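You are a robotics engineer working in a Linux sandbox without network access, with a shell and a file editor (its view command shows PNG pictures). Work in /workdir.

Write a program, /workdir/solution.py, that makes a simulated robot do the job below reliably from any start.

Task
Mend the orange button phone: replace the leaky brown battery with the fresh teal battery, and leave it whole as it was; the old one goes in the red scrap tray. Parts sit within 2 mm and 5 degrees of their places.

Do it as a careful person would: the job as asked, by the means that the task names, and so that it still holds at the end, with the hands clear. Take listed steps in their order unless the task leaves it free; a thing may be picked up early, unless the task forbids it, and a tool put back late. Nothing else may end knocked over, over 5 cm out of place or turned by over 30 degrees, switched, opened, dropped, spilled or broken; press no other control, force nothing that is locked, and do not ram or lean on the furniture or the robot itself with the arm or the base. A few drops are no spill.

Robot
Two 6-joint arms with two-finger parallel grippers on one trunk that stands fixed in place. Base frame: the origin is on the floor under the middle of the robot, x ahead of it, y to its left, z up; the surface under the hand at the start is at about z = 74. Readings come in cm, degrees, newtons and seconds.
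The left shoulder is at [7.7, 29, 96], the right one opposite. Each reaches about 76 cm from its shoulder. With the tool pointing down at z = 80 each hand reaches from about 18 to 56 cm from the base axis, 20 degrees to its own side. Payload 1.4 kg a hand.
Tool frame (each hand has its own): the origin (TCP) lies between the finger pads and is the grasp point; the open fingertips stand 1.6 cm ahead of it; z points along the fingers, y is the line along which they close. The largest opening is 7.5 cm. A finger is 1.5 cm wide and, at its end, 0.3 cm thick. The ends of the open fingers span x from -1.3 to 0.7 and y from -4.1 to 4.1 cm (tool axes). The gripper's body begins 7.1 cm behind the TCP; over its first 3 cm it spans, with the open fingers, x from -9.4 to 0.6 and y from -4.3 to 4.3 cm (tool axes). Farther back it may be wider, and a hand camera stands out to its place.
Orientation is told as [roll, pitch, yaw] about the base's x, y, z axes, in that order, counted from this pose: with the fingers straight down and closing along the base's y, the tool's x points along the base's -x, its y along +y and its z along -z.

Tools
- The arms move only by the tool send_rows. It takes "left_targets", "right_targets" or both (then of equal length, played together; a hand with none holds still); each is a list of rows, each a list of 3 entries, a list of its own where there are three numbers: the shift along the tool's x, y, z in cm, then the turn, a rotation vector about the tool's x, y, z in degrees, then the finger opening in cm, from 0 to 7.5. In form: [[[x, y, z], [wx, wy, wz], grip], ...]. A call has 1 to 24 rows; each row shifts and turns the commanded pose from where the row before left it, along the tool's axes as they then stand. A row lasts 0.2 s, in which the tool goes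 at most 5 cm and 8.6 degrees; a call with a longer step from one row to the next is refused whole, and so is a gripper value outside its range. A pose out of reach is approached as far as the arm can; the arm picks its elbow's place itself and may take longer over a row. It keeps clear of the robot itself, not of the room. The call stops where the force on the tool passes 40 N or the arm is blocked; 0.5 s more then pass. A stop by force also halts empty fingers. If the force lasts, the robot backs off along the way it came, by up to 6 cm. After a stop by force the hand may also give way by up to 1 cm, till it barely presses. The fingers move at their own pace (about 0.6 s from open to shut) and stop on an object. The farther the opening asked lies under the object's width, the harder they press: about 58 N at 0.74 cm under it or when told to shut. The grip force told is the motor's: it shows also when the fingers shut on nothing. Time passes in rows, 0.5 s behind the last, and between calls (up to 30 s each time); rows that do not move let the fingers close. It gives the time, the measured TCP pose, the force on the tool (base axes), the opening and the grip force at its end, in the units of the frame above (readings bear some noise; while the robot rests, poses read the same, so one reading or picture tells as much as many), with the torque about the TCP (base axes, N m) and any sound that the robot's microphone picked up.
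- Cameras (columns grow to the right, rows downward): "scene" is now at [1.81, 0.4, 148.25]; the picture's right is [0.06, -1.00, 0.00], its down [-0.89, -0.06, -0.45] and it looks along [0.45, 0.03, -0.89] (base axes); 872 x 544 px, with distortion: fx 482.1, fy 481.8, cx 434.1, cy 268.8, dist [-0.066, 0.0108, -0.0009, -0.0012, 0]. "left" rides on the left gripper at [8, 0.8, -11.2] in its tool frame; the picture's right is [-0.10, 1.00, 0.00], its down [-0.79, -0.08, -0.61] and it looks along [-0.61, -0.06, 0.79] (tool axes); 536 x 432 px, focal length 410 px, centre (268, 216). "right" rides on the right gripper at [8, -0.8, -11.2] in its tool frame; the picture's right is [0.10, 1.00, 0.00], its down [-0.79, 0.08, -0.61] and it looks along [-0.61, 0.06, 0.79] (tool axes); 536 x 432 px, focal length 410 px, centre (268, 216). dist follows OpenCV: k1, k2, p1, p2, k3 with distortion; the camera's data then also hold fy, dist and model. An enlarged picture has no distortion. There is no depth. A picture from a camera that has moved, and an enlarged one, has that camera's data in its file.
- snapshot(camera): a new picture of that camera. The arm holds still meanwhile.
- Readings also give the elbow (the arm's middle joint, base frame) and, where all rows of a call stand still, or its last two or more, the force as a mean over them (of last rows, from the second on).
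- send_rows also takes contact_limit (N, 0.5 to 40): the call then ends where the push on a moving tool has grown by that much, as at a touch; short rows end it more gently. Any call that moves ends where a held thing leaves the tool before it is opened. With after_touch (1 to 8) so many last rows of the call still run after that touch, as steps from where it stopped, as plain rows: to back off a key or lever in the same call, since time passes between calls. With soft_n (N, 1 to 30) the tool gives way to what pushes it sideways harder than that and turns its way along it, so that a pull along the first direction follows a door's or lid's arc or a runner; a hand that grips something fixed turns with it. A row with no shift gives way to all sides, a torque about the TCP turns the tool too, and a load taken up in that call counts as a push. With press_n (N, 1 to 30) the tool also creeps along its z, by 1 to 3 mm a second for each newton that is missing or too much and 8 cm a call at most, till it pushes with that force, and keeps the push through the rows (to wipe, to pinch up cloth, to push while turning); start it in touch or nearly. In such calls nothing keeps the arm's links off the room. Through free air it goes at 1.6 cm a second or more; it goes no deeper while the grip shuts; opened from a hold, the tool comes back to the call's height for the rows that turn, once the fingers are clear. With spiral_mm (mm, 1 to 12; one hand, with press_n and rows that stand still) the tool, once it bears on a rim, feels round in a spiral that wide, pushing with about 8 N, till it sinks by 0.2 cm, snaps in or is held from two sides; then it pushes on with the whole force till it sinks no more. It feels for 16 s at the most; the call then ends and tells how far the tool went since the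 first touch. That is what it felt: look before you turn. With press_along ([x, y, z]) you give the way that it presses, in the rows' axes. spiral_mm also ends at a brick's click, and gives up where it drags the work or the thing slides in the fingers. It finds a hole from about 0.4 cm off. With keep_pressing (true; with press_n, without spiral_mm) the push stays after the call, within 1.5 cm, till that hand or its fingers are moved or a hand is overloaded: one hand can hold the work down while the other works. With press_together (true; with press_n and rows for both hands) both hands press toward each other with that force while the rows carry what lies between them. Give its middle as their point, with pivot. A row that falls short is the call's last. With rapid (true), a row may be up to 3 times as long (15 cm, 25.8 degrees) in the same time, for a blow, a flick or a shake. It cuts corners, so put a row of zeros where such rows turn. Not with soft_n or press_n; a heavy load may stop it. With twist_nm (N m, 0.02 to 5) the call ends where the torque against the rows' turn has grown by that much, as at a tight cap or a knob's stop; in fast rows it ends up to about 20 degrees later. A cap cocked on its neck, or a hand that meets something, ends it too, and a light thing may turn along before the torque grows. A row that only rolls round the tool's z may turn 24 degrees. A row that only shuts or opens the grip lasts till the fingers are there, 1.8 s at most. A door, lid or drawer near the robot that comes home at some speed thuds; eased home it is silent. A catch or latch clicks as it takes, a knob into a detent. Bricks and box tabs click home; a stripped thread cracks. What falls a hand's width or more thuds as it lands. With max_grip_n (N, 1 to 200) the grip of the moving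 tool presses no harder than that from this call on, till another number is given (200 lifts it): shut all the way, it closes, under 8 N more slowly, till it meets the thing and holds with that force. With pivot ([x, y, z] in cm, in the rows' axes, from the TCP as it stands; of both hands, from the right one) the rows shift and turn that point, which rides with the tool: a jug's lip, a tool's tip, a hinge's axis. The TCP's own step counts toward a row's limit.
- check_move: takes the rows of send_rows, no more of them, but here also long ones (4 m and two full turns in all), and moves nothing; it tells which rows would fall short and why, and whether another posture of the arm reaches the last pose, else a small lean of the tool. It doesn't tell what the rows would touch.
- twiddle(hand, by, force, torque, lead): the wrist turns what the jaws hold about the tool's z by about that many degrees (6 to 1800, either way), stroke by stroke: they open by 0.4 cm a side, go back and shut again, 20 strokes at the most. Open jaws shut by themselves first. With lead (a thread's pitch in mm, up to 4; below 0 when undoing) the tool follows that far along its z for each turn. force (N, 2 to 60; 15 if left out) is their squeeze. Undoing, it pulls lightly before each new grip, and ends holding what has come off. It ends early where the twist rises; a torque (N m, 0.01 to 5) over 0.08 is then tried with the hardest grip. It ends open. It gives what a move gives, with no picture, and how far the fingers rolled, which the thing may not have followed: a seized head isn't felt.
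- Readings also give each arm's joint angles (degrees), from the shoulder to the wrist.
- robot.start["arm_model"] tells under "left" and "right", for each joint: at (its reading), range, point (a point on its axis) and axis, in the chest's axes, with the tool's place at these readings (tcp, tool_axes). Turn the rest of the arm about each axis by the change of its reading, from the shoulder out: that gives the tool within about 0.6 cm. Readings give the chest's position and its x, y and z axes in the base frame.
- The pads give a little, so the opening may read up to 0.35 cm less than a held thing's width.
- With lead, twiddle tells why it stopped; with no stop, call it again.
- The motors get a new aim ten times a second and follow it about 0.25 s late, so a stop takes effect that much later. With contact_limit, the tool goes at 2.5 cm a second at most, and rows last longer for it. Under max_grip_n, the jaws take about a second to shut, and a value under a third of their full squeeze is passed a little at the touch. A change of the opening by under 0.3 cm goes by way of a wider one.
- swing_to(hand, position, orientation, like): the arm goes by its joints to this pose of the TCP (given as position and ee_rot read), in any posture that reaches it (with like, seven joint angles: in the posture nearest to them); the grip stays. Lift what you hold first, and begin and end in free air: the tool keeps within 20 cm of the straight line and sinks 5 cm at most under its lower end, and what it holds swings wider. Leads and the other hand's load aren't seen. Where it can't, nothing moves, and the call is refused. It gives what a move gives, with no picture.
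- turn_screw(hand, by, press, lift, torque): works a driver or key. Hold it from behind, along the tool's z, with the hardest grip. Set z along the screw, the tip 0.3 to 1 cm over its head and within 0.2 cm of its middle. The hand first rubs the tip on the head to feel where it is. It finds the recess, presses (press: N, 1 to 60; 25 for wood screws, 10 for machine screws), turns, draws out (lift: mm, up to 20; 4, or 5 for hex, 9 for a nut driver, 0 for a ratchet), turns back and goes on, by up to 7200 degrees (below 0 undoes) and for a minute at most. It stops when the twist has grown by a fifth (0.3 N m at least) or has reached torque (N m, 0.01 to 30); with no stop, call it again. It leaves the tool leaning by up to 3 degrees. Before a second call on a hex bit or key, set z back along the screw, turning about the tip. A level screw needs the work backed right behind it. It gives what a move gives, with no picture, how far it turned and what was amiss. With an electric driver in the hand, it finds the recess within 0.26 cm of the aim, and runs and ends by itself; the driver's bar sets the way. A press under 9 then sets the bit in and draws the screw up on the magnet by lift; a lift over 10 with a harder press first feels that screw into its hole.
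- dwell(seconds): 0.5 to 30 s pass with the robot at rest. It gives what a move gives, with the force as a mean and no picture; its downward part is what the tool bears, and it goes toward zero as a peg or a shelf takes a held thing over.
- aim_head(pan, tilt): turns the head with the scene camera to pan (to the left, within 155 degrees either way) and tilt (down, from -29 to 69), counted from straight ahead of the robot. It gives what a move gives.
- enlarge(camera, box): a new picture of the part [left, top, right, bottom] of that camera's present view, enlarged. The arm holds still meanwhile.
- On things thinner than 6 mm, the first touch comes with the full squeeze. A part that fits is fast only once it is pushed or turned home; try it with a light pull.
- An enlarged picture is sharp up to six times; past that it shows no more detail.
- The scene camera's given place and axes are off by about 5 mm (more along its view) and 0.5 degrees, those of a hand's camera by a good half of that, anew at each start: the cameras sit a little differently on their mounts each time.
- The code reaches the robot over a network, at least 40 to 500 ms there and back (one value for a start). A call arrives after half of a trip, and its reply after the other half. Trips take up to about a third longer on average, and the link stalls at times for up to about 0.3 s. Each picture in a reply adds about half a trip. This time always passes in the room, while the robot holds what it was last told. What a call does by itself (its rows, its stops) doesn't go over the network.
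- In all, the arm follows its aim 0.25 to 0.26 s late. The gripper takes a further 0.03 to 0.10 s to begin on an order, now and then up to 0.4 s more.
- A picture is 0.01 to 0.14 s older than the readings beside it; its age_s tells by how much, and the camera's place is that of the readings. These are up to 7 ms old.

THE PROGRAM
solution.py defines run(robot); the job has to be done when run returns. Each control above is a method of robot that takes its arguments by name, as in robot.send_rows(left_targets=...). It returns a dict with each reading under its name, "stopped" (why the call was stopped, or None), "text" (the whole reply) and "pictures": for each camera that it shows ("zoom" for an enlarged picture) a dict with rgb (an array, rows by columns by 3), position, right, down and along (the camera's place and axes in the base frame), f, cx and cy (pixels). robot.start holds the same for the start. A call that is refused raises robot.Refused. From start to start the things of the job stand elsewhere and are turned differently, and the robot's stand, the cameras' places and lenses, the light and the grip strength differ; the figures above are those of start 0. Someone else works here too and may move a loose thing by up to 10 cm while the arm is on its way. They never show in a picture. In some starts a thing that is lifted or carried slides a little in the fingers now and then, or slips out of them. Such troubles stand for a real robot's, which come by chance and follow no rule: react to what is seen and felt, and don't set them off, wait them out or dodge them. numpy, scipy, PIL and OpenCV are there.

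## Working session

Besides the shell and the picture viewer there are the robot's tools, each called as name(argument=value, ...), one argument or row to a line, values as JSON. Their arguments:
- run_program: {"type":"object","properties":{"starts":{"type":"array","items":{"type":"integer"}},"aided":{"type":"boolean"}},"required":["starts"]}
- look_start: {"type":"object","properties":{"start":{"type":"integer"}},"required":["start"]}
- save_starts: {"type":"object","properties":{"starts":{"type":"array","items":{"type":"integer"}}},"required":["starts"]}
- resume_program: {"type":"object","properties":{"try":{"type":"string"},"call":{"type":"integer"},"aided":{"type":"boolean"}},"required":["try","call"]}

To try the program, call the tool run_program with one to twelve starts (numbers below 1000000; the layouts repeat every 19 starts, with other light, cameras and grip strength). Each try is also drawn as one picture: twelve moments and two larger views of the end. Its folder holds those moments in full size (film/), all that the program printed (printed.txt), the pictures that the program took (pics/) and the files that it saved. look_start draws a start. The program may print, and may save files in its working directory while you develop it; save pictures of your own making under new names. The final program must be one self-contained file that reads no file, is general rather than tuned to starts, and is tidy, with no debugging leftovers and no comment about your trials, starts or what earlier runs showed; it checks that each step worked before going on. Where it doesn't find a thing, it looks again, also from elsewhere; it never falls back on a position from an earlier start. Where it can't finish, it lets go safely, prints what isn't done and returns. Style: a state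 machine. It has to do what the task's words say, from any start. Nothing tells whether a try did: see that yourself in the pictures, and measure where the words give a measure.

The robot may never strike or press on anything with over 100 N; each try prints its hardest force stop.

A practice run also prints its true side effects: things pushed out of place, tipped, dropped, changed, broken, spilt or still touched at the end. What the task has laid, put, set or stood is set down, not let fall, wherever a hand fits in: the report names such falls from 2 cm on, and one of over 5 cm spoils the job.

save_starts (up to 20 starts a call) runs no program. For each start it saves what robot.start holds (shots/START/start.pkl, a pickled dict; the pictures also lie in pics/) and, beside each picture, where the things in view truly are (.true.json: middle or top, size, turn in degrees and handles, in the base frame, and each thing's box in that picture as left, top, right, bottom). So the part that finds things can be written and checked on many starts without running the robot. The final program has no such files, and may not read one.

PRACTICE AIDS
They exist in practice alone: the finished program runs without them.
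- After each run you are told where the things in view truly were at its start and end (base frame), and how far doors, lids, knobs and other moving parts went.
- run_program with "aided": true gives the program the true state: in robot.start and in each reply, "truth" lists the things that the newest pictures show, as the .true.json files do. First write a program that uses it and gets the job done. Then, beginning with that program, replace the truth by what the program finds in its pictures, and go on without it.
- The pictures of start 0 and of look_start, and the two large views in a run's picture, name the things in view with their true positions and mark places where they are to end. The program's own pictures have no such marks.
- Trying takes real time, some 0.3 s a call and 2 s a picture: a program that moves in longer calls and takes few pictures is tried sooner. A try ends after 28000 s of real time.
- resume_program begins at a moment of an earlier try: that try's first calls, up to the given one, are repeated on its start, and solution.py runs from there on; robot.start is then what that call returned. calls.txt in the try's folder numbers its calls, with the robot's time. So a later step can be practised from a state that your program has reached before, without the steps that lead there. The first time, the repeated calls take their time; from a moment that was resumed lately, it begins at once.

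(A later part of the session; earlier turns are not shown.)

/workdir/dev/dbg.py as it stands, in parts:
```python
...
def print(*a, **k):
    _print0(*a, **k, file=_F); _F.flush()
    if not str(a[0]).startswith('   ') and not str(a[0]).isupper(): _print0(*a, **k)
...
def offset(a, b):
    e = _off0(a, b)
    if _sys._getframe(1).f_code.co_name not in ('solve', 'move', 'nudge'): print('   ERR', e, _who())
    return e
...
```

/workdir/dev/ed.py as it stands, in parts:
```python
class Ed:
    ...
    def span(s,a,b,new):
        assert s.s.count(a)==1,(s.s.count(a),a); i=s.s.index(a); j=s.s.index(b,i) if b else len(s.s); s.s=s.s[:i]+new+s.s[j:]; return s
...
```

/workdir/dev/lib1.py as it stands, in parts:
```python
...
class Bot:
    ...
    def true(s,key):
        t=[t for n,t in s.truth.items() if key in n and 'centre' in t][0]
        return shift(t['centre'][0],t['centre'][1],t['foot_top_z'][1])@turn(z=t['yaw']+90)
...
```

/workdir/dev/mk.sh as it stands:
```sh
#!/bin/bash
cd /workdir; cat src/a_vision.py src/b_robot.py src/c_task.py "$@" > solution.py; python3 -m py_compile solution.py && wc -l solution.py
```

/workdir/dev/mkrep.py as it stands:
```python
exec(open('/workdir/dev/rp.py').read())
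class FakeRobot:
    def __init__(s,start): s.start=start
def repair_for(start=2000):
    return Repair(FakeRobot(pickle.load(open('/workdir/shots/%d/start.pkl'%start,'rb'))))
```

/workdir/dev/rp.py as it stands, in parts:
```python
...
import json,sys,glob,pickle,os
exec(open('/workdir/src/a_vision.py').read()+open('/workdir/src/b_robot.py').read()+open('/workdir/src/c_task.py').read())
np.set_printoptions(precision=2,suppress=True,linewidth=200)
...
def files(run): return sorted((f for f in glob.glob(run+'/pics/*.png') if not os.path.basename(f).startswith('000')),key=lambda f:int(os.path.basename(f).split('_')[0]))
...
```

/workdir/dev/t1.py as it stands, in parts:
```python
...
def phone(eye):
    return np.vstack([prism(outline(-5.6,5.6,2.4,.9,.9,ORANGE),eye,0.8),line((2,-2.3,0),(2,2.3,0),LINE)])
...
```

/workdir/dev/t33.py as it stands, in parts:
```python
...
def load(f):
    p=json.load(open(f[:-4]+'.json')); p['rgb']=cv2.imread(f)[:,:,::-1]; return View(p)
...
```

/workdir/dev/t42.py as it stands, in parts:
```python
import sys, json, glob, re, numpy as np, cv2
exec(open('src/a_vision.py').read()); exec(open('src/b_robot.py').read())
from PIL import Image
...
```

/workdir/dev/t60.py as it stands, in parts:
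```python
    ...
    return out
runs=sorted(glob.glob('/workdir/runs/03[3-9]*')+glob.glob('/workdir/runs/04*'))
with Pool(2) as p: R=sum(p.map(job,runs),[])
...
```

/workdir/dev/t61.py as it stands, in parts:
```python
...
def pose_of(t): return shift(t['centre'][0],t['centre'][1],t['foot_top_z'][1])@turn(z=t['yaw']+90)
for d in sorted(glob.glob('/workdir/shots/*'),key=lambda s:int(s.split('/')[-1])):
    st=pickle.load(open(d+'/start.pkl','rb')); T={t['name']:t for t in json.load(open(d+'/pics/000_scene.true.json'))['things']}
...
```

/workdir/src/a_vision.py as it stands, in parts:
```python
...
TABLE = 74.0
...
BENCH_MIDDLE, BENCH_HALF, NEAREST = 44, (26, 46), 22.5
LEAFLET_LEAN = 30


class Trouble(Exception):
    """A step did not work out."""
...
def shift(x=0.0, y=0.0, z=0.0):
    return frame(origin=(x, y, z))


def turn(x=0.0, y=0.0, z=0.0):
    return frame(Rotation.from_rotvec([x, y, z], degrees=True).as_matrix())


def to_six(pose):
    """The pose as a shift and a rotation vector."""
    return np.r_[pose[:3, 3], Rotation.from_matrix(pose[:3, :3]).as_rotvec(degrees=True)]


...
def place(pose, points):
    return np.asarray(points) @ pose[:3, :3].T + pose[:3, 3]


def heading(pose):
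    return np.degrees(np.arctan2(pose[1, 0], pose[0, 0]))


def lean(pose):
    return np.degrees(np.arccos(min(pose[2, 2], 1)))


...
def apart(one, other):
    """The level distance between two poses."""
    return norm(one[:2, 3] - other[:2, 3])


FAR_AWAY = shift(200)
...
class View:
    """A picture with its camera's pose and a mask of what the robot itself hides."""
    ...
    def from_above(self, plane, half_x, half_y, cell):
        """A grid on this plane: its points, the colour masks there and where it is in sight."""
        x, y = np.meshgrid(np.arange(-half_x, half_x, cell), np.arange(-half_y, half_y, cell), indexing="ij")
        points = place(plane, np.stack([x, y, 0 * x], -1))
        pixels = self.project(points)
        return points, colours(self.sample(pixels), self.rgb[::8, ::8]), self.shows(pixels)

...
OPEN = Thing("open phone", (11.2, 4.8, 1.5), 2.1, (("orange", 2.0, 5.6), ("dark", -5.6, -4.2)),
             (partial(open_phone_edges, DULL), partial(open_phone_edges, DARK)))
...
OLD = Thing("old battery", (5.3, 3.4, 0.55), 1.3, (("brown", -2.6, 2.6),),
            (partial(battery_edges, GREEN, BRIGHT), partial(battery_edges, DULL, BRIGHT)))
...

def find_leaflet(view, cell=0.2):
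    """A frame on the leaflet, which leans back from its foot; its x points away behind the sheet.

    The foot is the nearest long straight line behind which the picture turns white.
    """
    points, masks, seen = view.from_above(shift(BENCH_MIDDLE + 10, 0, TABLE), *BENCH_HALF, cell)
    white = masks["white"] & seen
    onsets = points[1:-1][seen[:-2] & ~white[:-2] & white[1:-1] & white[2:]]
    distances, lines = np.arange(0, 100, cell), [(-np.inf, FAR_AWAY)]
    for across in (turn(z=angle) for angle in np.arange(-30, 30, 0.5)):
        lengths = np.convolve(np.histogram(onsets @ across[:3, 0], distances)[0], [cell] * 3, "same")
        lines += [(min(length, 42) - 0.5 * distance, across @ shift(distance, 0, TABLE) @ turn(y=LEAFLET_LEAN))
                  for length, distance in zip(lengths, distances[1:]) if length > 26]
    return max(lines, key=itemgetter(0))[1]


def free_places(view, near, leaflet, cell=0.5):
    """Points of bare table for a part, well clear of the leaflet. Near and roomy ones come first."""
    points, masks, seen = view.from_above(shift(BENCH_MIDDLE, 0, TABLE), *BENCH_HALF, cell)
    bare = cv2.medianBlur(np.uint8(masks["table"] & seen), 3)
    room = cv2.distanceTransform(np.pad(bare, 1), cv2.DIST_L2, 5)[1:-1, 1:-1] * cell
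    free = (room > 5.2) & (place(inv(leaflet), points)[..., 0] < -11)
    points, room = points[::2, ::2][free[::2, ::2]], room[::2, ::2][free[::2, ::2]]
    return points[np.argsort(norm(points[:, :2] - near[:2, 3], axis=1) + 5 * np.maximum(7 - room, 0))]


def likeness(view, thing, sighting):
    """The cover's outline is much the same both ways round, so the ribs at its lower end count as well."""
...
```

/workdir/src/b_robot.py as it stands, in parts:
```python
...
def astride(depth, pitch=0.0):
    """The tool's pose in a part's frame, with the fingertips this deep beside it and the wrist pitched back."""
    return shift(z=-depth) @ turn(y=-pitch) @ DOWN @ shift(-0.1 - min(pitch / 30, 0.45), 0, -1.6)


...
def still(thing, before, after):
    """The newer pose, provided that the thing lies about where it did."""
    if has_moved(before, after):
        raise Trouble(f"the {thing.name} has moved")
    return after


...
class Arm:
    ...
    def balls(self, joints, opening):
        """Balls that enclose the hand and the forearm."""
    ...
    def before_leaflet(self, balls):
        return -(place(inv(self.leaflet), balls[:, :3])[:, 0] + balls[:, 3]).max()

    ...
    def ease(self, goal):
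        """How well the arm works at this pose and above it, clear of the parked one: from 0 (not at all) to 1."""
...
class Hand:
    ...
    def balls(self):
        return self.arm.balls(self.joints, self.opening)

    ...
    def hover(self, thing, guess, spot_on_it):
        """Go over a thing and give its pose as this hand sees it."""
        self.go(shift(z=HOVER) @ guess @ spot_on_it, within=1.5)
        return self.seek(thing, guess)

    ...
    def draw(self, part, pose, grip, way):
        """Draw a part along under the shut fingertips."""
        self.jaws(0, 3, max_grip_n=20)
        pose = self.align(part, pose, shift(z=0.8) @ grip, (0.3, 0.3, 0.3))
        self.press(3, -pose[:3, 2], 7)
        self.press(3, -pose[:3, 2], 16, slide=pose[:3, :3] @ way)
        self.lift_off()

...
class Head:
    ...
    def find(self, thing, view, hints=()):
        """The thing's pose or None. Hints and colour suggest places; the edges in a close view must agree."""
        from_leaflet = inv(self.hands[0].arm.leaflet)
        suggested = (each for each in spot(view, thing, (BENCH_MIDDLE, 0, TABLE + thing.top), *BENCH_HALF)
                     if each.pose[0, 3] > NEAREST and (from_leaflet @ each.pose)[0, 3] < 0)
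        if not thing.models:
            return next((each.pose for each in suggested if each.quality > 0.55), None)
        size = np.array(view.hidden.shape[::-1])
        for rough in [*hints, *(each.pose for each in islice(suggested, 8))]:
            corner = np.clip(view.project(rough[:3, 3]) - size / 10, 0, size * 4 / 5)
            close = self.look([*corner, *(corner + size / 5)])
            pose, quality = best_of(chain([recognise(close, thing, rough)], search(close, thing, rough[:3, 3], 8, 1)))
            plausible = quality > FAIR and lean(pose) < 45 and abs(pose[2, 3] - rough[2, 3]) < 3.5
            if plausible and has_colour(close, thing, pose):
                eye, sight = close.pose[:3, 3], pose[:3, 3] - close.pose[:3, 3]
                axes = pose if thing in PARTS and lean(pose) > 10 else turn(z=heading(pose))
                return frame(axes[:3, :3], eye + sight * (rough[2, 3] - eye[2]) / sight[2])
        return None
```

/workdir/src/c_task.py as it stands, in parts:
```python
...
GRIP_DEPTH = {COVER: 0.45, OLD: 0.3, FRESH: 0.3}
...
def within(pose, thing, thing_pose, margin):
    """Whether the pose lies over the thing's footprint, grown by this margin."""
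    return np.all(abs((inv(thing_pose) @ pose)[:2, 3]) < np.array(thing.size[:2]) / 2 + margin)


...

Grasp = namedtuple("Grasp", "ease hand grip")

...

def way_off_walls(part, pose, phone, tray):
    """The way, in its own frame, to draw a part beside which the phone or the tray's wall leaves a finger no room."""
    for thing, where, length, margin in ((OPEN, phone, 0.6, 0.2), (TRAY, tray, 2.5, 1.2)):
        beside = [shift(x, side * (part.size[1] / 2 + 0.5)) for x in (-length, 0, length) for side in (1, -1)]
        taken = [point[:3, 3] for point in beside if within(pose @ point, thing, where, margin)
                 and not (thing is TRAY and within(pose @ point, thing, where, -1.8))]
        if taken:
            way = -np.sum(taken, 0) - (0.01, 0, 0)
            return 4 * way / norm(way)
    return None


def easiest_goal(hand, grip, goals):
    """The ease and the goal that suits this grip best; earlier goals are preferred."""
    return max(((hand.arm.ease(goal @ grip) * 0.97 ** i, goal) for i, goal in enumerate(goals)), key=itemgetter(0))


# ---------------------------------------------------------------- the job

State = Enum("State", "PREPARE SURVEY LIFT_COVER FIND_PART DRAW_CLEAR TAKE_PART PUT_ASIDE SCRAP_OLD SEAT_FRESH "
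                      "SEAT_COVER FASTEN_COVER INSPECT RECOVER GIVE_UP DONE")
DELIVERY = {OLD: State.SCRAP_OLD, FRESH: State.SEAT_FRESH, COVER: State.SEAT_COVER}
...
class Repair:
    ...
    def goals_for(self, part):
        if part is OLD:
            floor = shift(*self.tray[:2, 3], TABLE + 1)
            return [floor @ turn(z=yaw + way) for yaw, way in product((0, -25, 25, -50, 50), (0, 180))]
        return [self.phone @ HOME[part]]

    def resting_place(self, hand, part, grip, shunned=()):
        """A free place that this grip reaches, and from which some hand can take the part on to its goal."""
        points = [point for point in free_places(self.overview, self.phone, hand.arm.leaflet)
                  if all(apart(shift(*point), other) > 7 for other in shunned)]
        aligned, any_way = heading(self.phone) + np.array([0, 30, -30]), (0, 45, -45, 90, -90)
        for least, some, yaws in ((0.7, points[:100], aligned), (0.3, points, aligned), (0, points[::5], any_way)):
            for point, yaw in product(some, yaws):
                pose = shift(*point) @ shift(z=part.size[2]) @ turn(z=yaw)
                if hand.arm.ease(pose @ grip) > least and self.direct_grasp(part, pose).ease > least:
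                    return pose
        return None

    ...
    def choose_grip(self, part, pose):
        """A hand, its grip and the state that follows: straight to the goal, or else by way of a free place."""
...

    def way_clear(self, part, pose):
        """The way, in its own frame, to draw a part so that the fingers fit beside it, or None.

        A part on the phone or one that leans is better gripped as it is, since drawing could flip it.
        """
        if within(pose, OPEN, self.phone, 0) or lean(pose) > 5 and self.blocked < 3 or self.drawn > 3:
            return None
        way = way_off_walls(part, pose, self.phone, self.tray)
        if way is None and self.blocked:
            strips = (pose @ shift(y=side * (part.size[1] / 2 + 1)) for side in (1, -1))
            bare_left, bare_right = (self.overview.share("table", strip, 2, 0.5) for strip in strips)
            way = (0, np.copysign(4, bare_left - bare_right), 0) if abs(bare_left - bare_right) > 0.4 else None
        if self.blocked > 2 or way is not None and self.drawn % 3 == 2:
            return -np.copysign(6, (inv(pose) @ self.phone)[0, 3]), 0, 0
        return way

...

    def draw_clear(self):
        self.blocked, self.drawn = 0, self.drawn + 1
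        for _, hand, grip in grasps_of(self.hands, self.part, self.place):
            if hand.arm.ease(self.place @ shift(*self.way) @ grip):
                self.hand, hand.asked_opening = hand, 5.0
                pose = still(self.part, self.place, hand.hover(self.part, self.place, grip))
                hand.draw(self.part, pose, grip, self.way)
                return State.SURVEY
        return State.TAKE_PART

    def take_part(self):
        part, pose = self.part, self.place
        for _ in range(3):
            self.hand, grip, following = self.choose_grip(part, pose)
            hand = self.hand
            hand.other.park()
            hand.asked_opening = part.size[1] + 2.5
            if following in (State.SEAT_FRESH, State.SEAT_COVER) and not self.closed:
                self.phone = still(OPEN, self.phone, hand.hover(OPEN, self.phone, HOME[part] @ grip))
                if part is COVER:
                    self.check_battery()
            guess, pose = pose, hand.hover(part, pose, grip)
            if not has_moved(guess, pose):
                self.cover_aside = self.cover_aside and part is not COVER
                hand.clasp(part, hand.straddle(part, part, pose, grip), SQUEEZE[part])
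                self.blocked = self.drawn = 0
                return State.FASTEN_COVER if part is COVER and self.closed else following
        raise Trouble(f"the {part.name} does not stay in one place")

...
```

```bash
cd /workdir; python3 - <<'E'
import sys; sys.path.insert(0,'dev'); from ed import Ed
with Ed('src/a_vision.py') as e:
    e.rep('LEAFLET_LEAN = 30\n','LEAFLET_WIDTH, LEAFLET_LEAN = 42, 30\n')
    e.span('def find_leaflet(view','def free_places(','''def find_leaflet(view, cell=0.2):
    """A frame in the middle of the leaflet's foot. The sheet leans back from there, and x points away behind it.

    The foot is the nearest long straight line behind which the picture turns white.
    """
    points, masks, seen = view.from_above(shift(BENCH_MIDDLE + 10, 0, TABLE), *BENCH_HALF, cell)
    white = masks["white"] & seen
    onsets = points[1:-1][seen[:-2] & ~white[:-2] & white[1:-1] & white[2:]]
    distances, lines = np.arange(0, 100, cell), []
    for across in (turn(z=angle) for angle in np.arange(-30, 30, 0.5)):
        lengths = np.convolve(np.histogram(onsets @ across[:3, 0], distances)[0], [cell] * 3, "same")
        lines += [(min(length, LEAFLET_WIDTH) - 0.5 * distance, across @ shift(distance, 0, TABLE))
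                  for length, distance in zip(lengths, distances[1:]) if length > 0.6 * LEAFLET_WIDTH]
    if not lines:
        return FAR_AWAY
    _, foot = max(lines, key=itemgetter(0))
    x, y, _ = place(inv(foot), onsets).T
    return foot @ shift(y=np.median(y[abs(x) < 3 * cell])) @ turn(y=LEAFLET_LEAN)


def distance_from(leaflet, points):
    """How far points are from the leaflet and the space behind it."""
    x, y, _ = np.moveaxis(place(inv(leaflet), points), -1, 0)
    return np.hypot(np.maximum(-x, 0), np.maximum(abs(y) - LEAFLET_WIDTH / 2 - 2, 0))


''')
    e.rep('(place(inv(leaflet), points)[..., 0] < -11)','(distance_from(leaflet, points) > 11)')
with Ed('src/b_robot.py') as e:
    e.rep('return -(place(inv(self.leaflet), balls[:, :3])[:, 0] + balls[:, 3]).max()','return (distance_from(self.leaflet, balls[:, :3]) - balls[:, 3]).min()')
    e.rep('''        from_leaflet = inv(self.hands[0].arm.leaflet)
''','')
    e.rep('(from_leaflet @ each.pose)[0, 3] < 0)','distance_from(self.hands[0].arm.leaflet, each.pose[:3, 3]) > 0)')
with Ed('src/c_task.py') as e:
    e.span('Grasp = namedtuple','def way_off_walls','''Grasp = namedtuple("Grasp", "ease pitch hand grip")


def grasps_of(hands, part, tilt=0.0, off_centre=0.0):
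    """All the ways in which a hand might grip a part."""
    depth = GRIP_DEPTH[part] * (1 - tilt / 90)
    return [Grasp(1, pitch, hand, shift(off_centre) @ turn(z=way) @ astride(depth, pitch))
            for way, pitch, hand in product((0, 180), (0, 12, 25), hands)]


def easiest_goal(hand, grip, goals):
    """The ease and the goal that suits this grip best; earlier goals are preferred."""
    return max(((hand.arm.ease(goal @ grip) * 0.97 ** i, goal) for i, goal in enumerate(goals)), key=itemgetter(0))


def reaching(grasps, poses, leeway=1):
    """Those of the grasps that reach one of these poses, the easiest and most upright first."""
    rated = (grasp._replace(ease=min(grasp.ease, leeway * easiest_goal(grasp.hand, grasp.grip, poses)[0]))
             for grasp in grasps)
    return sorted((grasp for grasp in rated if grasp.ease), key=lambda grasp: grasp.ease * (grasp.pitch - 250))


''')
    s=e.s if hasattr(e,'s') else None
E
python3 - <<'E'
s=open('/workdir/src/c_task.py').read()
old='''def easiest_goal(hand, grip, goals):
    """The ease and the goal that suits this grip best; earlier goals are preferred."""
    return max(((hand.arm.ease(goal @ grip) * 0.97 ** i, goal) for i, goal in enumerate(goals)), key=itemgetter(0))


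'''
assert s.count(old)==2
i=s.rindex(old); s=s[:i]+s[i+len(old):]
open('/workdir/src/c_task.py','w').write(s)
import sys; sys.path.insert(0,'/workdir/dev'); from ed import Ed
with Ed('/workdir/src/c_task.py') as e:
    e.span('    def resting_place(self','    def way_clear(self','''    def delivering(self, part, grasps):
        """Those of the grasps that reach the part's goal. The tray calls for less precision than the phone."""
        return reaching(grasps, self.goals_for(part), leeway=2 if part is OLD else 1)

    def resting_place(self, hand, part, grip, shunned=()):
        """A free place that this grip reaches, and from which some hand can take the part on to its goal."""
        points = [point for point in free_places(self.overview, self.phone, hand.arm.leaflet)
                  if all(apart(shift(*point), other) > 7 for other in shunned)]
        spread = points[::len(points) // 150 + 1]
        onward = self.delivering(part, grasps_of(self.hands, part))
        aligned, any_way = heading(self.phone) + np.array([0, 30, -30]), (0, 45, -45, 90, -90)
        for least, some, yaws in ((0.7, points[:100], aligned), (0.3, spread, aligned), (0, spread, any_way)):
            grasps = [grasp for grasp in onward if grasp.ease > least]
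            for point, yaw in product(some if grasps else (), yaws):
                pose = shift(*point) @ shift(z=part.size[2]) @ turn(z=yaw)
                if hand.arm.ease(pose @ grip) > least and any(each.ease > least for each in reaching(grasps, [pose])):
                    return pose
        return None

    def choose_grasp(self, part, pose):
        """A grasp and the state that follows: straight to the goal, or else by way of a free place."""
        grasps = reaching(grasps_of(self.hands, part, lean(pose), (0, -1.2, 1.2)[self.blocked % 3]), [pose])
        hides_phone = part is not OLD and not self.closed and within(pose, OPEN, self.phone, 2)
        if part is self.to_do[0] and not hides_phone and (direct := self.delivering(part, grasps)):
            return direct[0], DELIVERY[part]
        for grasp in grasps:
            if self.resting_place(grasp.hand, part, grasp.grip) is not None:
                return grasp, State.PUT_ASIDE
        raise Trouble(f"no hand can take the {part.name} to its place")

''')
    e.span('    def draw_clear(self):','    def take_part(self):','''    def draw_clear(self):
        part, pose = self.part, self.place
        self.blocked, self.drawn = 0, self.drawn + 1
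        grasps = reaching(reaching(grasps_of(self.hands, part, lean(pose)), [pose]), [pose @ shift(*self.way)])
        if not grasps:
            return State.TAKE_PART
        _, _, self.hand, grip = grasps[0]
        self.hand.asked_opening = 5.0
        self.hand.draw(part, still(part, pose, self.hand.hover(part, pose, grip)), grip, self.way)
        return State.SURVEY

''')
    e.rep('''            self.hand, grip, following = self.choose_grip(part, pose)
            hand = self.hand
''','''            (_, _, hand, grip), following = self.choose_grasp(part, pose)
            self.hand = hand
''')
    e.rep('''key=lambda grasp: grasp.ease * (grasp.pitch - 250))''','''key=lambda grasp: -grasp.ease * (1 - grasp.pitch / 250))''')
E
cd /workdir; awk 'length>120{print FILENAME":"FNR": "$0}' src/*.py; grep -n "attrgetter" src/*.py; python3 - <<'E'
exec(open('/workdir/dev/mkrep.py').read())
import time
run='/workdir/runs/049_start159'
f=[x for x in files(run) if 'scene' in x][0]
p=json.load(open(f[:-4]+'.json')); p['rgb']=cv2.imread(f)[:,:,::-1]
R=repair_for(2002); R.phone=shift(50.28,-6.62,76.1)@turn(z=-9); R.overview=View(p); R.closed=False
leaf=find_leaflet(R.overview); print(to_six(leaf))
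for h in R.hands: h.arm.leaflet=leaf
pose=shift(48.98,-6.43,75.3)@turn(z=-9.4)
for x,y in ((60,17),(64,17),(80,17),(40,40),(25,-40)):
    R.tray=shift(x,y,75.5); t=time.time()
    try: g,s=R.choose_grasp(OLD,pose); print(x,g.hand.name,g.pitch,g.ease,s)
    except Trouble as e: print(e)
    print(time.time()-t)
# worst case: onward grasps exist but holder cannot reach any place
R.tray=shift(60,17,75.5); t=time.time(); print(R.resting_place(R.hands[0],OLD,shift(z=70)@astride(.3,0)),time.time()-t)
# leaflet vs truth
seen_=set()
for run in sorted(glob.glob('/workdir/runs/04*'),reverse=True):
    s=int(run.split('start')[1])
    if s%19 in seen_: continue
    seen_.add(s%19)
    f=[x for x in files(run) if 'scene' in x]
    p=json.load(open(f[0][:-4]+'.json')); p['rgb']=cv2.imread(f[0])[:,:,::-1]; v=View(p); v.hidden[:,:215]=1; v.hidden[:,660:]=1
    a=find_leaflet(v); T=None
    for d in glob.glob('/workdir/shots/*'):
        if int(d.split('/')[-1])%19==s%19:
            for c in ('scene','left','right'):
                T=T or next((t for t in json.load(open(d+'/pics/000_%s.true.json'%c))['things'] if 'leaf' in t['name']),None)
    if T: tp=shift(*T['centre'][:2],74)@turn(z=T['yaw']+90)@shift(-T['size'][1]/2); print(s,a[:2,3],(inv(tp)@a)[:2,3])
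    else: print(s,a[:2,3])
E
```

```text
src/a_vision.py:13:from operator import attrgetter, itemgetter
src/a_vision.py:368:        best = max(best, sighting, key=attrgetter("quality"))
src/c_task.py:182:                best = max(best, Grasp(min(ease, at_goal), hand, grip), key=attrgetter("ease"))
[ 65.97 -19.48  74.    -1.44  29.98   5.37]Traceback (most recent call last):
  File "<stdin>", line 12, in <module>
  File "/workdir/dev/ed.py", line 2, in __init__
    def __init__(s,p): s.p='/workdir/'+p; s.s=open(s.p).read()
                                              ~~~~^^^^^
FileNotFoundError: [Errno 2] No such file or directory: '/workdir//workdir/src/c_task.py'
Traceback (most recent call last):
  File "<stdin>", line 12, in <module>
AttributeError: 'Repair' object has no attribute 'choose_grasp'. Did you mean: 'choose_grip'?
```

```bash
cd /workdir; python3 - <<'E'
import sys; sys.path.insert(0,'/workdir/dev'); from ed import Ed
with Ed('src/c_task.py') as e:
    e.span('    def resting_place(self','    def way_clear(self','''    def delivering(self, part, grasps):
        """Those of the grasps that reach the part's goal. The tray calls for less precision than the phone."""
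        return reaching(grasps, self.goals_for(part), leeway=2 if part is OLD else 1)

    def resting_place(self, hand, part, grip, shunned=()):
        """A free place that this grip reaches, and from which some hand can take the part on to its goal."""
        points = [point for point in free_places(self.overview, self.phone, hand.arm.leaflet)
                  if all(apart(shift(*point), other) > 7 for other in shunned)]
        spread = points[::len(points) // 150 + 1]
        onward = self.delivering(part, grasps_of(self.hands, part))
        aligned, any_way = heading(self.phone) + np.array([0, 30, -30]), (0, 45, -45, 90, -90)
        for least, some, yaws in ((0.7, points[:100], aligned), (0.3, spread, aligned), (0, spread, any_way)):
            grasps = [grasp for grasp in onward if grasp.ease > least]
            for point, yaw in product(some if grasps else (), yaws):
                pose = shift(*point) @ shift(z=part.size[2]) @ turn(z=yaw)
                if hand.arm.ease(pose @ grip) > least and any(each.ease > least for each in reaching(grasps, [pose])):
                    return pose
        return None

    def choose_grasp(self, part, pose):
        """A grasp and the state that follows: straight to the goal, or else by way of a free place."""
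        grasps = reaching(grasps_of(self.hands, part, lean(pose), (0, -1.2, 1.2)[self.blocked % 3]), [pose])
        hides_phone = part is not OLD and not self.closed and within(pose, OPEN, self.phone, 2)
        if part is self.to_do[0] and not hides_phone and (direct := self.delivering(part, grasps)):
            return direct[0], DELIVERY[part]
        for grasp in grasps:
            if self.resting_place(grasp.hand, part, grasp.grip) is not None:
                return grasp, State.PUT_ASIDE
        raise Trouble(f"no hand can take the {part.name} to its place")

''')
    e.span('    def draw_clear(self):','    def take_part(self):','''    def draw_clear(self):
        part, pose = self.part, self.place
        self.blocked, self.drawn = 0, self.drawn + 1
        grasps = reaching(reaching(grasps_of(self.hands, part, lean(pose)), [pose]), [pose @ shift(*self.way)])
        if not grasps:
            return State.TAKE_PART
        _, _, self.hand, grip = grasps[0]
        self.hand.asked_opening = 5.0
        self.hand.draw(part, still(part, pose, self.hand.hover(part, pose, grip)), grip, self.way)
        return State.SURVEY

''')
    e.rep('''            self.hand, grip, following = self.choose_grip(part, pose)
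            hand = self.hand
''','''            (_, _, hand, grip), following = self.choose_grasp(part, pose)
            self.hand = hand
''')
    e.rep('''    return sorted((grasp for grasp in rated if grasp.ease), key=lambda grasp: grasp.ease * (grasp.pitch - 250))''','''    return sorted((each for each in rated if each.ease), key=lambda each: -each.ease * (1 - each.pitch / 250))''')
E
awk 'length>120{print FILENAME":"FNR": "$0}' src/*.py; cat > dev/t64.py <<'E'
exec(open('/workdir/dev/mkrep.py').read())
import time
run='/workdir/runs/049_start159'
f=[x for x in files(run) if 'scene' in x][0]
p=json.load(open(f[:-4]+'.json')); p['rgb']=cv2.imread(f)[:,:,::-1]
R=repair_for(2002); R.phone=shift(50.28,-6.62,76.1)@turn(z=-9); R.overview=View(p); R.closed=False
leaf=find_leaflet(R.overview); print(to_six(leaf))
for h in R.hands: h.arm.leaflet=leaf
pose=shift(48.98,-6.43,75.3)@turn(z=-9.4)
for x,y in ((60,17),(63,17),(80,17),(40,40),(25,-40)):
    R.tray=shift(x,y,75.5); t=time.time()
    try: g,s=R.choose_grasp(OLD,pose); print(x,g.hand.name,g.pitch,g.ease,s)
    except Trouble as e: print(e)
    print(time.time()-t)
R.tray=shift(60,17,75.5); t=time.time(); print(R.resting_place(R.hands[0],OLD,shift(z=70)@astride(.3,0)),time.time()-t)
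seen_=set()
for run in sorted(glob.glob('/workdir/runs/04*'),reverse=True):
    s=int(run.split('start')[1])
    if s%19 in seen_: continue
    seen_.add(s%19)
    f=[x for x in files(run) if 'scene' in x]
    p=json.load(open(f[0][:-4]+'.json')); p['rgb']=cv2.imread(f[0])[:,:,::-1]; v=View(p); v.hidden[:,:215]=1; v.hidden[:,660:]=1
    a=find_leaflet(v); T=None
    for d in glob.glob('/workdir/shots/*'):
        if int(d.split('/')[-1])%19==s%19:
            for c in ('scene','left','right'):
                T=T or next((t for t in json.load(open(d+'/pics/000_%s.true.json'%c))['things'] if 'leaf' in t['name']),None)
    if T: tp=shift(*T['centre'][:2],74)@turn(z=T['yaw']+90)@shift(-T['size'][1]/2); print(s,a[:2,3],(inv(tp)@a)[:2,3])
    else: print(s,a[:2,3])
E
timeout 500 python3 dev/t64.py
```

```text
[ 65.97 -19.48  74.    -1.44  29.98   5.37]
60 left 25 0.40668247927537104 State.SCRAP_OLD
0.1562795639038086
no hand can take the old battery to its place
2.442436933517456
no hand can take the old battery to its place
2.5376460552215576
40 left 25 0.40668247927537104 State.SCRAP_OLD
0.37829160690307617
25 right 12 0.8228667087127681 State.SCRAP_OLD
0.27758359909057617
None 19.440846920013428
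2055 [ 55.07 -12.6 ] [ 1.01 -0.04]
162 [ 72.27 -27.19]
161 [59.3  -6.59] [0.35 0.48]
160 [ 56.61 -16.  ] [0.69 0.68]
159 [ 65.97 -19.48] [ 1.31 -0.86]
158 [ 65.41 -16.7 ] [1.87 0.49]
157 [66.88  5.  ] [1.8  0.72]
156 [ 60.32 -14.7 ] [ 0.5  -1.02]
154 [68.11  2.  ]
153 [61.54  1.19] [1.4  0.67]
152 [ 62.91 -18.58] [0.96 0.08]
2044 [58.3 -9.6] [1.23 0.4 ]
150 [58.47 -6.18] [-0.4  0.3]
149 [ 63.16 -12.11] [-0.41 -0.44]
148 [ 55.02 -22.09] [-0.94 -0.02]
147 [ 53.08 -25.29] [-0.16  0.45]
146 [ 57.8 -11.1] [0.05 0.2 ]
145 [ 49.27 -16.8 ] [ 0.42 -0.39]
132 [59.09 -6.49] [0.45 2.37]
```

```bash
cd /workdir; python3 - <<'E'
import sys; sys.path.insert(0,'/workdir/dev'); from ed import Ed
with Ed('src/c_task.py') as e:
    e.rep('''            floor = shift(*self.tray[:2, 3], TABLE + 1)
            return [floor @ turn(z=yaw + way) for yaw, way in product((0, -25, 25, -50, 50), (0, 180))]
''','''            return [shift(*self.tray[:2, 3], TABLE + 1) @ shift(-nearer) @ turn(z=yaw + way)
                    for nearer, yaw, way in product((0, 2), (0, -25, 25, -50, 50), (0, 180))]
''')
with Ed('dev/dbg.py') as e:
    e.rep("('solve', 'move', 'nudge')","('solve', 'move', 'nudge', 'go')")
E
dev/mk.sh dev/dbg.py; cat > dev/rs.py <<'E'
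"""compact verdict of runs from log truth"""
E
```

```text
1462 solution.py
```

run_program(
  starts=[159,163,164,165,166,167,168,169,170,178,183,173],
  aided=true,
)

```text
start 159: the program ran to its end; ended at 281 s after 228 calls; force stops 0; side effects: none; picture: runs/050_start159/film.png
truly, at the start (base frame, cm): orange button phone middle [50.0, -6.2, 75.3], turned -100.0 degrees; fresh teal battery middle [45.8, -14.0, 75.6], turned -113.0 degrees; orange battery cover middle [48.2, -5.9, 75.7], turned -100.0 degrees; scrap top [58.2, 16.9, 74.4], turned -97.0 degrees; blue repair pad middle [45.5, -7.1, 74.6], turned -113.0 degrees; red scrap tray middle [58.2, 16.9, 75.5], turned -97.0 degrees
truly, at the end (base frame, cm): orange button phone middle [49.7, -6.5, 75.3], turned -98.0 degrees; orange battery cover middle [47.9, -6.3, 75.7], turned -98.0 degrees; leaky brown battery middle [60.0, 17.2, 74.7], turned -93.0 degrees; scrap top [58.2, 16.9, 74.4], turned -97.0 degrees; blue repair pad middle [45.5, -7.1, 74.6], turned -113.0 degrees; red scrap tray middle [58.2, 16.9, 75.5], turned -97.0 degrees
The phone has its fresh battery and is closed; the old battery is in the scrap tray.
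pictures 88

start 163: the program ran to its end; ended at 323 s after 223 calls; force stops 0; side effects: none; picture: runs/050_start163/film.png
truly, at the start (base frame, cm): orange button phone middle [42.0, -8.7, 75.3], turned -114.0 degrees; fresh teal battery middle [41.6, -16.2, 75.6], turned -105.0 degrees; orange battery cover middle [40.4, -8.0, 75.7], turned -114.0 degrees; scrap top [40.6, 16.3, 74.4], turned -84.0 degrees; blue repair pad middle [40.3, -9.5, 74.6], turned -105.0 degrees; red scrap tray middle [40.6, 16.3, 75.5], turned -84.0 degrees; battery leaflet middle [66.7, -10.3, 87.3], turned -92.0 degrees
truly, at the end (base frame, cm): orange button phone middle [42.3, -7.9, 75.3], turned -115.0 degrees; orange battery cover middle [40.7, -7.1, 75.7], turned -115.0 degrees; leaky brown battery middle [42.5, 15.9, 74.7], turned -87.0 degrees; scrap top [40.6, 16.3, 74.4], turned -84.0 degrees; red scrap tray middle [40.6, 16.3, 75.5], turned -84.0 degrees; blue repair pad middle [40.3, -9.4, 74.6], turned -105.0 degrees
The phone has its fresh battery and is closed; the old battery is in the scrap tray.
pictures 87

start 164: the program ran to its end; ended at 243 s after 204 calls; force stops 0; side effects: none; picture: runs/050_start164/film.png
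truly, at the start (base frame, cm): orange button phone middle [32.2, -8.9, 75.3], turned -65.0 degrees; fresh teal battery middle [36.8, -15.3, 75.6], turned -53.0 degrees; orange battery cover middle [30.5, -9.6, 75.7], turned -65.0 degrees; scrap top [32.8, 11.9, 74.4], turned -97.0 degrees; red scrap tray middle [32.8, 11.9, 75.5], turned -97.0 degrees; blue repair pad middle [30.6, -12.2, 74.6], turned -53.0 degrees; battery leaflet middle [58.5, -16.9, 87.3], turned -93.0 degrees
truly, at the end (base frame, cm): orange button phone middle [32.0, -9.0, 75.3], turned -64.0 degrees; fresh teal battery middle [30.7, -9.7, 75.6], turned -64.0 degrees; orange battery cover middle [30.3, -9.8, 75.7], turned -64.0 degrees; leaky brown battery middle [33.3, 12.3, 74.7], turned -139.0 degrees; scrap top [32.8, 11.9, 74.4], turned -97.0 degrees; blue repair pad middle [30.6, -12.2, 74.6], turned -53.0 degrees; red scrap tray middle [32.8, 11.9, 75.5], turned -97.0 degrees; battery leaflet middle [58.5, -16.9, 87.3], turned -93.0 degrees
The phone has its fresh battery and is closed; the old battery is in the scrap tray.
pictures 83

start 165: the program ran to its end; ended at 327 s after 216 calls; force stops 0; side effects: none; picture: runs/050_start165/film.png
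truly, at the start (base frame, cm): orange button phone middle [43.5, 9.7, 75.3], turned -76.0 degrees; fresh teal battery middle [45.6, -1.4, 75.6], turned -87.0 degrees; orange battery cover middle [41.7, 9.2, 75.7], turned -76.0 degrees; scrap top [23.7, 26.4, 74.4], turned -87.0 degrees; red scrap tray middle [23.7, 26.4, 75.5], turned -87.0 degrees; blue repair pad middle [42.3, 4.6, 74.6], turned -87.0 degrees; battery leaflet middle [67.4, -11.3, 87.3], turned -90.0 degrees
truly, at the end (base frame, cm): orange button phone middle [43.1, 9.9, 75.3], turned -75.0 degrees; fresh teal battery middle [41.6, 9.5, 75.6], turned -75.0 degrees; orange battery cover middle [41.3, 9.4, 75.7], turned -75.0 degrees; leaky brown battery middle [26.1, 26.6, 74.7], turned -88.0 degrees; scrap top [23.7, 26.4, 74.4], turned -87.0 degrees; red scrap tray middle [23.7, 26.4, 75.5], turned -87.0 degrees; blue repair pad middle [42.3, 4.6, 74.6], turned -87.0 degrees
The phone has its fresh battery and is closed; the old battery is in the scrap tray.
pictures 89

start 166: the program ran to its end; ended at 259 s after 202 calls; force stops 0; side effects: none; picture: runs/050_start166/film.png
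truly, at the start (base frame, cm): orange button phone middle [34.5, -15.7, 75.3], turned -84.0 degrees; fresh teal battery middle [39.6, -26.2, 75.6], turned -98.0 degrees; orange battery cover middle [32.8, -15.9, 75.7], turned -84.0 degrees; scrap top [35.6, 10.2, 74.4], turned -84.0 degrees; red scrap tray middle [35.6, 10.2, 75.5], turned -84.0 degrees; blue repair pad middle [37.5, -19.6, 74.6], turned -98.0 degrees; battery leaflet middle [62.9, -25.4, 87.3], turned -88.0 degrees
truly, at the end (base frame, cm): orange button phone middle [33.3, -14.7, 75.3], turned -84.0 degrees; fresh teal battery middle [31.9, -14.9, 75.6], turned -84.0 degrees; orange battery cover middle [31.5, -14.9, 75.7], turned -84.0 degrees; leaky brown battery middle [36.3, 10.2, 74.7], turned -135.0 degrees; scrap top [35.6, 10.2, 74.4], turned -84.0 degrees; blue repair pad middle [37.5, -19.6, 74.6], turned -98.0 degrees; red scrap tray middle [35.6, 10.2, 75.5], turned -84.0 degrees; battery leaflet middle [62.9, -25.4, 87.3], turned -88.0 degrees
The phone has its fresh battery and is closed; the old battery is in the scrap tray.
pictures 82

start 167: the program ran to its end; ended at 255 s after 208 calls; force stops 0; side effects: none; picture: runs/050_start167/film.png
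truly, at the start (base frame, cm): orange button phone middle [40.7, -4.9, 75.3], turned -104.0 degrees; fresh teal battery middle [39.6, -15.9, 75.6], turned -103.0 degrees; orange battery cover middle [39.0, -4.5, 75.7], turned -104.0 degrees; scrap top [28.8, 18.3, 74.4], turned -67.0 degrees; red scrap tray middle [28.8, 18.3, 75.5], turned -67.0 degrees; blue repair pad middle [38.1, -9.1, 74.6], turned -103.0 degrees; battery leaflet middle [65.6, -21.7, 87.3], turned -88.0 degrees
truly, at the end (base frame, cm): orange button phone middle [40.7, -3.9, 75.3], turned -106.0 degrees; orange battery cover middle [39.0, -3.4, 75.7], turned -106.0 degrees; leaky brown battery middle [28.8, 17.8, 74.7], turned -90.0 degrees; scrap top [28.8, 18.3, 74.4], turned -67.0 degrees; red scrap tray middle [28.8, 18.3, 75.5], turned -67.0 degrees; blue repair pad middle [38.1, -9.1, 74.6], turned -103.0 degrees; battery leaflet middle [65.6, -21.7, 87.3], turned -88.0 degrees
The phone has its fresh battery and is closed; the old battery is in the scrap tray.
pictures 85

start 168: the program ran to its end; ended at 258 s after 207 calls; force stops 0; side effects: none; picture: runs/050_start168/film.png
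truly, at the start (base frame, cm): orange button phone middle [38.1, -6.4, 75.3], turned -121.0 degrees; fresh teal battery middle [42.1, -16.7, 75.6], turned -107.0 degrees; orange battery cover middle [36.6, -5.5, 75.7], turned -121.0 degrees; scrap top [45.4, 14.2, 74.4], turned -58.0 degrees; red scrap tray middle [45.4, 14.2, 75.5], turned -58.0 degrees; blue repair pad middle [41.0, -9.9, 74.6], turned -107.0 degrees; battery leaflet middle [73.2, -12.9, 87.3], turned -97.0 degrees
truly, at the end (base frame, cm): orange button phone middle [37.9, -6.0, 75.3], turned -130.0 degrees; orange battery cover middle [36.5, -4.8, 75.7], turned -130.0 degrees; leaky brown battery middle [46.4, 14.0, 74.7], turned -91.0 degrees; scrap top [45.4, 14.2, 74.4], turned -58.0 degrees; blue repair pad middle [41.0, -9.9, 74.6], turned -107.0 degrees; red scrap tray middle [45.4, 14.2, 75.5], turned -58.0 degrees
The phone has its fresh battery and is closed; the old battery is in the scrap tray.
pictures 84

start 169: the program ran to its end; ended at 320 s after 226 calls; force stops 0; side effects: none; picture: runs/050_start169/film.png
truly, at the start (base frame, cm): orange button phone middle [37.3, -4.2, 75.3], turned -113.0 degrees; fresh teal battery middle [39.4, -13.2, 75.6], turned -122.0 degrees; orange battery cover middle [35.6, -3.5, 75.7], turned -113.0 degrees; scrap top [35.1, 17.3, 74.4], turned -87.0 degrees; blue repair pad middle [40.2, -6.3, 74.6], turned -122.0 degrees; red scrap tray middle [35.1, 17.3, 75.5], turned -87.0 degrees; battery leaflet middle [68.5, -5.6, 87.3], turned -85.0 degrees
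truly, at the end (base frame, cm): orange button phone middle [36.9, -4.0, 75.3], turned -114.0 degrees; orange battery cover middle [35.3, -3.3, 75.7], turned -114.0 degrees; leaky brown battery middle [35.3, 16.9, 74.7], turned -90.0 degrees; scrap top [35.1, 17.3, 74.4], turned -87.0 degrees; red scrap tray middle [35.1, 17.3, 75.5], turned -87.0 degrees; blue repair pad middle [40.2, -6.3, 74.6], turned -122.0 degrees
The phone has its fresh battery and is closed; the old battery is in the scrap tray.
pictures 86

start 170: the program ran to its end; ended at 263 s after 196 calls; force stops 0; side effects: none; picture: runs/050_start170/film.png
truly, at the start (base frame, cm): orange button phone middle [41.6, -17.7, 75.3], turned -97.0 degrees; fresh teal battery middle [41.4, -25.3, 75.6], turned -107.0 degrees; orange battery cover middle [39.8, -17.5, 75.7], turned -97.0 degrees; scrap top [35.8, 15.9, 74.4], turned -72.0 degrees; red scrap tray middle [35.8, 15.9, 75.5], turned -72.0 degrees; blue repair pad middle [40.4, -18.5, 74.6], turned -107.0 degrees; battery leaflet middle [68.1, -9.5, 87.3], turned -94.0 degrees
truly, at the end (base frame, cm): orange button phone middle [42.2, -18.4, 75.3], turned -92.0 degrees; orange battery cover middle [40.4, -18.3, 75.7], turned -92.0 degrees; leaky brown battery middle [37.0, 16.8, 74.7], turned -42.0 degrees; scrap top [35.8, 15.9, 74.4], turned -72.0 degrees; red scrap tray middle [35.8, 15.9, 75.5], turned -72.0 degrees; blue repair pad middle [40.4, -18.5, 74.6], turned -107.0 degrees
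The phone has its fresh battery and is closed; the old battery is in the scrap tray.
pictures 78

start 178: the program ran to its end; ended at 313 s after 212 calls; force stops 0; side effects: none; picture: runs/050_start178/film.png
truly, at the start (base frame, cm): orange button phone middle [50.0, -6.2, 75.3], turned -100.0 degrees; fresh teal battery middle [45.8, -14.0, 75.6], turned -113.0 degrees; orange battery cover middle [48.2, -5.9, 75.7], turned -100.0 degrees; scrap top [58.2, 16.9, 74.4], turned -97.0 degrees; blue repair pad middle [45.5, -7.1, 74.6], turned -113.0 degrees; red scrap tray middle [58.2, 16.9, 75.5], turned -97.0 degrees; battery leaflet middle [74.2, -17.9, 87.3], turned -85.0 degrees
truly, at the end (base frame, cm): orange button phone middle [49.7, -5.0, 75.3], turned -100.0 degrees; orange battery cover middle [48.0, -4.7, 75.7], turned -99.0 degrees; leaky brown battery middle [58.8, 16.1, 74.7], turned -94.0 degrees; scrap top [58.2, 16.9, 74.4], turned -97.0 degrees; blue repair pad middle [45.5, -7.1, 74.6], turned -113.0 degrees; red scrap tray middle [58.2, 16.9, 75.5], turned -97.0 degrees
The phone has its fresh battery and is closed; the old battery is in the scrap tray.
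pictures 80

start 183: the program ran to its end; ended at 291 s after 191 calls; force stops 0; side effects: none; picture: runs/050_start183/film.png
truly, at the start (base frame, cm): orange button phone middle [32.2, -8.9, 75.3], turned -65.0 degrees; fresh teal battery middle [36.8, -15.3, 75.6], turned -53.0 degrees; orange battery cover middle [30.5, -9.6, 75.7], turned -65.0 degrees; scrap top [32.8, 11.9, 74.4], turned -97.0 degrees; red scrap tray middle [32.8, 11.9, 75.5], turned -97.0 degrees; blue repair pad middle [30.6, -12.2, 74.6], turned -53.0 degrees; battery leaflet middle [58.5, -16.9, 87.3], turned -93.0 degrees
truly, at the end (base frame, cm): orange button phone middle [31.6, -9.1, 75.3], turned -62.0 degrees; fresh teal battery middle [30.3, -9.9, 75.6], turned -62.0 degrees; orange battery cover middle [30.0, -10.0, 75.7], turned -62.0 degrees; leaky brown battery middle [33.8, 11.7, 74.7], turned -138.0 degrees; scrap top [32.8, 11.9, 74.4], turned -97.0 degrees; blue repair pad middle [30.6, -12.2, 74.6], turned -53.0 degrees; red scrap tray middle [32.8, 11.9, 75.5], turned -97.0 degrees; battery leaflet middle [58.5, -16.9, 87.3], turned -93.0 degrees
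The phone has its fresh battery and is closed; the old battery is in the scrap tray.
pictures 77

start 173: the program ran to its end; ended at 383 s after 225 calls; force stops 0; side effects: none; picture: runs/050_start173/film.png
truly, at the start (base frame, cm): orange button phone middle [42.8, -2.8, 75.3], turned -113.0 degrees; fresh teal battery middle [46.6, -13.8, 75.6], turned -98.0 degrees; orange battery cover middle [41.2, -2.1, 75.7], turned -113.0 degrees; scrap top [56.4, 14.7, 74.4], turned -77.0 degrees; blue repair pad middle [44.5, -7.2, 74.6], turned -98.0 degrees; red scrap tray middle [56.4, 14.7, 75.5], turned -77.0 degrees
truly, at the end (base frame, cm): orange button phone middle [42.2, -3.1, 75.3], turned -113.0 degrees; orange battery cover middle [40.6, -2.5, 75.7], turned -113.0 degrees; leaky brown battery middle [58.5, 14.8, 74.7], turned -92.0 degrees; scrap top [56.4, 14.7, 74.4], turned -77.0 degrees; blue repair pad middle [44.5, -7.2, 74.6], turned -98.0 degrees; red scrap tray middle [56.4, 14.7, 75.5], turned -77.0 degrees
The phone has its fresh battery and is closed; the old battery is in the scrap tray.
pictures 87
```

```bash
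cd /workdir; python3 dev/sum.py 050; cat dev/sab.py; dev/mk.sh dev/dbg.py dev/sab.py
```

```text
050_start159 L7: LIFT3(pop) aside take6 SCRAP take5 FRESH4 take4 COVER6 FAST4(snap) I | F10 ph0.4
050_start163 L11: LIFT7(pop) aside take4 SCRAP take5 FRESH4 take3 COVER4 FAST4(snap) I | F12 ph0.9
050_start164 L12: LIFT5(pop) aside take2 SCRAP take6 FRESH3 take4 COVER5 FAST3(snap) I | F14 ph0.2
050_start165 L13: LIFT3(pop) aside take4 SCRAP take6 FRESH7 take2 COVER9 FAST3(snap) I | F12 ph0.4
050_start166 L14: LIFT4(pop) aside take4 SCRAP take3 FRESH5 take6 COVER3 FAST2(snap) I | F12 ph1.6
050_start167 L15: LIFT5(pop) aside take4 SCRAP take3 FRESH7 take2 COVER6 FAST3(snap) I | F14 ph1.0
050_start168 L16: LIFT6(pop) aside take4 SCRAP take4 FRESH4 take4 COVER4 FAST3(snap) I | F13 ph0.4
050_start169 L17: LIFT6(pop) aside take3 SCRAP take2 FRESH3 take2 COVER6 FAST7(snap) I | F14 ph0.4
050_start170 L18: LIFT5(pop) aside take3 SCRAP take3 FRESH3 take3 COVER4 FAST2(snap) I | F11 ph0.9
050_start173 L2: LIFT7(pop) aside take4 SCRAP take4 FRESH5 take2 COVER5 FAST4(snap) I | F14 ph0.7
050_start178 L7: LIFT5(pop) aside take2 SCRAP take3 FRESH4 take2 COVER4 FAST4(snap) I | F12 ph1.2
050_start183 L12: LIFT5(pop) aside take4 SCRAP take4 FRESH3 take2 COVER3 FAST1(snap) I | F14 ph0.6

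# ======== practice: let parts fall on purpose ========
_carry0 = Hand.carry; _FELL = Counter(); _J = []; _RNG = []
_init0 = Repair.__init__
def _init(self, robot):
    _init0(self, robot); _J[:] = [self]; _RNG[:] = [np.random.default_rng(int(abs(sum(robot.start['left_position']) * 1e2 + robot.start['pictures']['scene']['f'] * 1e3)) + SEED)]
Repair.__init__ = _init
def _fall(hand):
    print('  FALL', hand.part.name); hand.link.robot.send_rows(**{hand.name + '_targets': [[[0, 0, 0], [0, 0, 0], hand.part.size[1] + 0.6]] * 3})
    hand.asked_opening = 2.1; hand.send(np.zeros((2, 6)))
def _carry(self, goal, height):
    rng, J = _RNG[0], _J[0]; key = (self.part.name, _sys._getframe(2).f_code.co_name)
    _FELL[key] += 1
    if _FELL[key] > 1 or rng.random() > SHARE: return _carry0(self, goal, height)
    start = self.pose @ self.hold; length = apart(start, goal)
    d = rng.uniform(0, 6.5) if rng.random() < .8 else rng.uniform(0, length)
    u = np.clip(1 - d / length if key[1] == 'carry_to_phone' else d / length, 0, 1)
    if key[1] == 'scrap_old' and rng.random() < .4:
        out = [v for v in np.linspace(0, 1, 50) if not within(displaced(start, offset(goal, start) * v), TRAY, J.tray, rng.uniform(1.5, 3.5))]; u = out[-1] if out else u
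    _carry0(self, displaced(start, offset(goal, start) * u), height); _fall(self)
Hand.carry = _carry
SEED, SHARE = 0, 0.7
1484 solution.py
```

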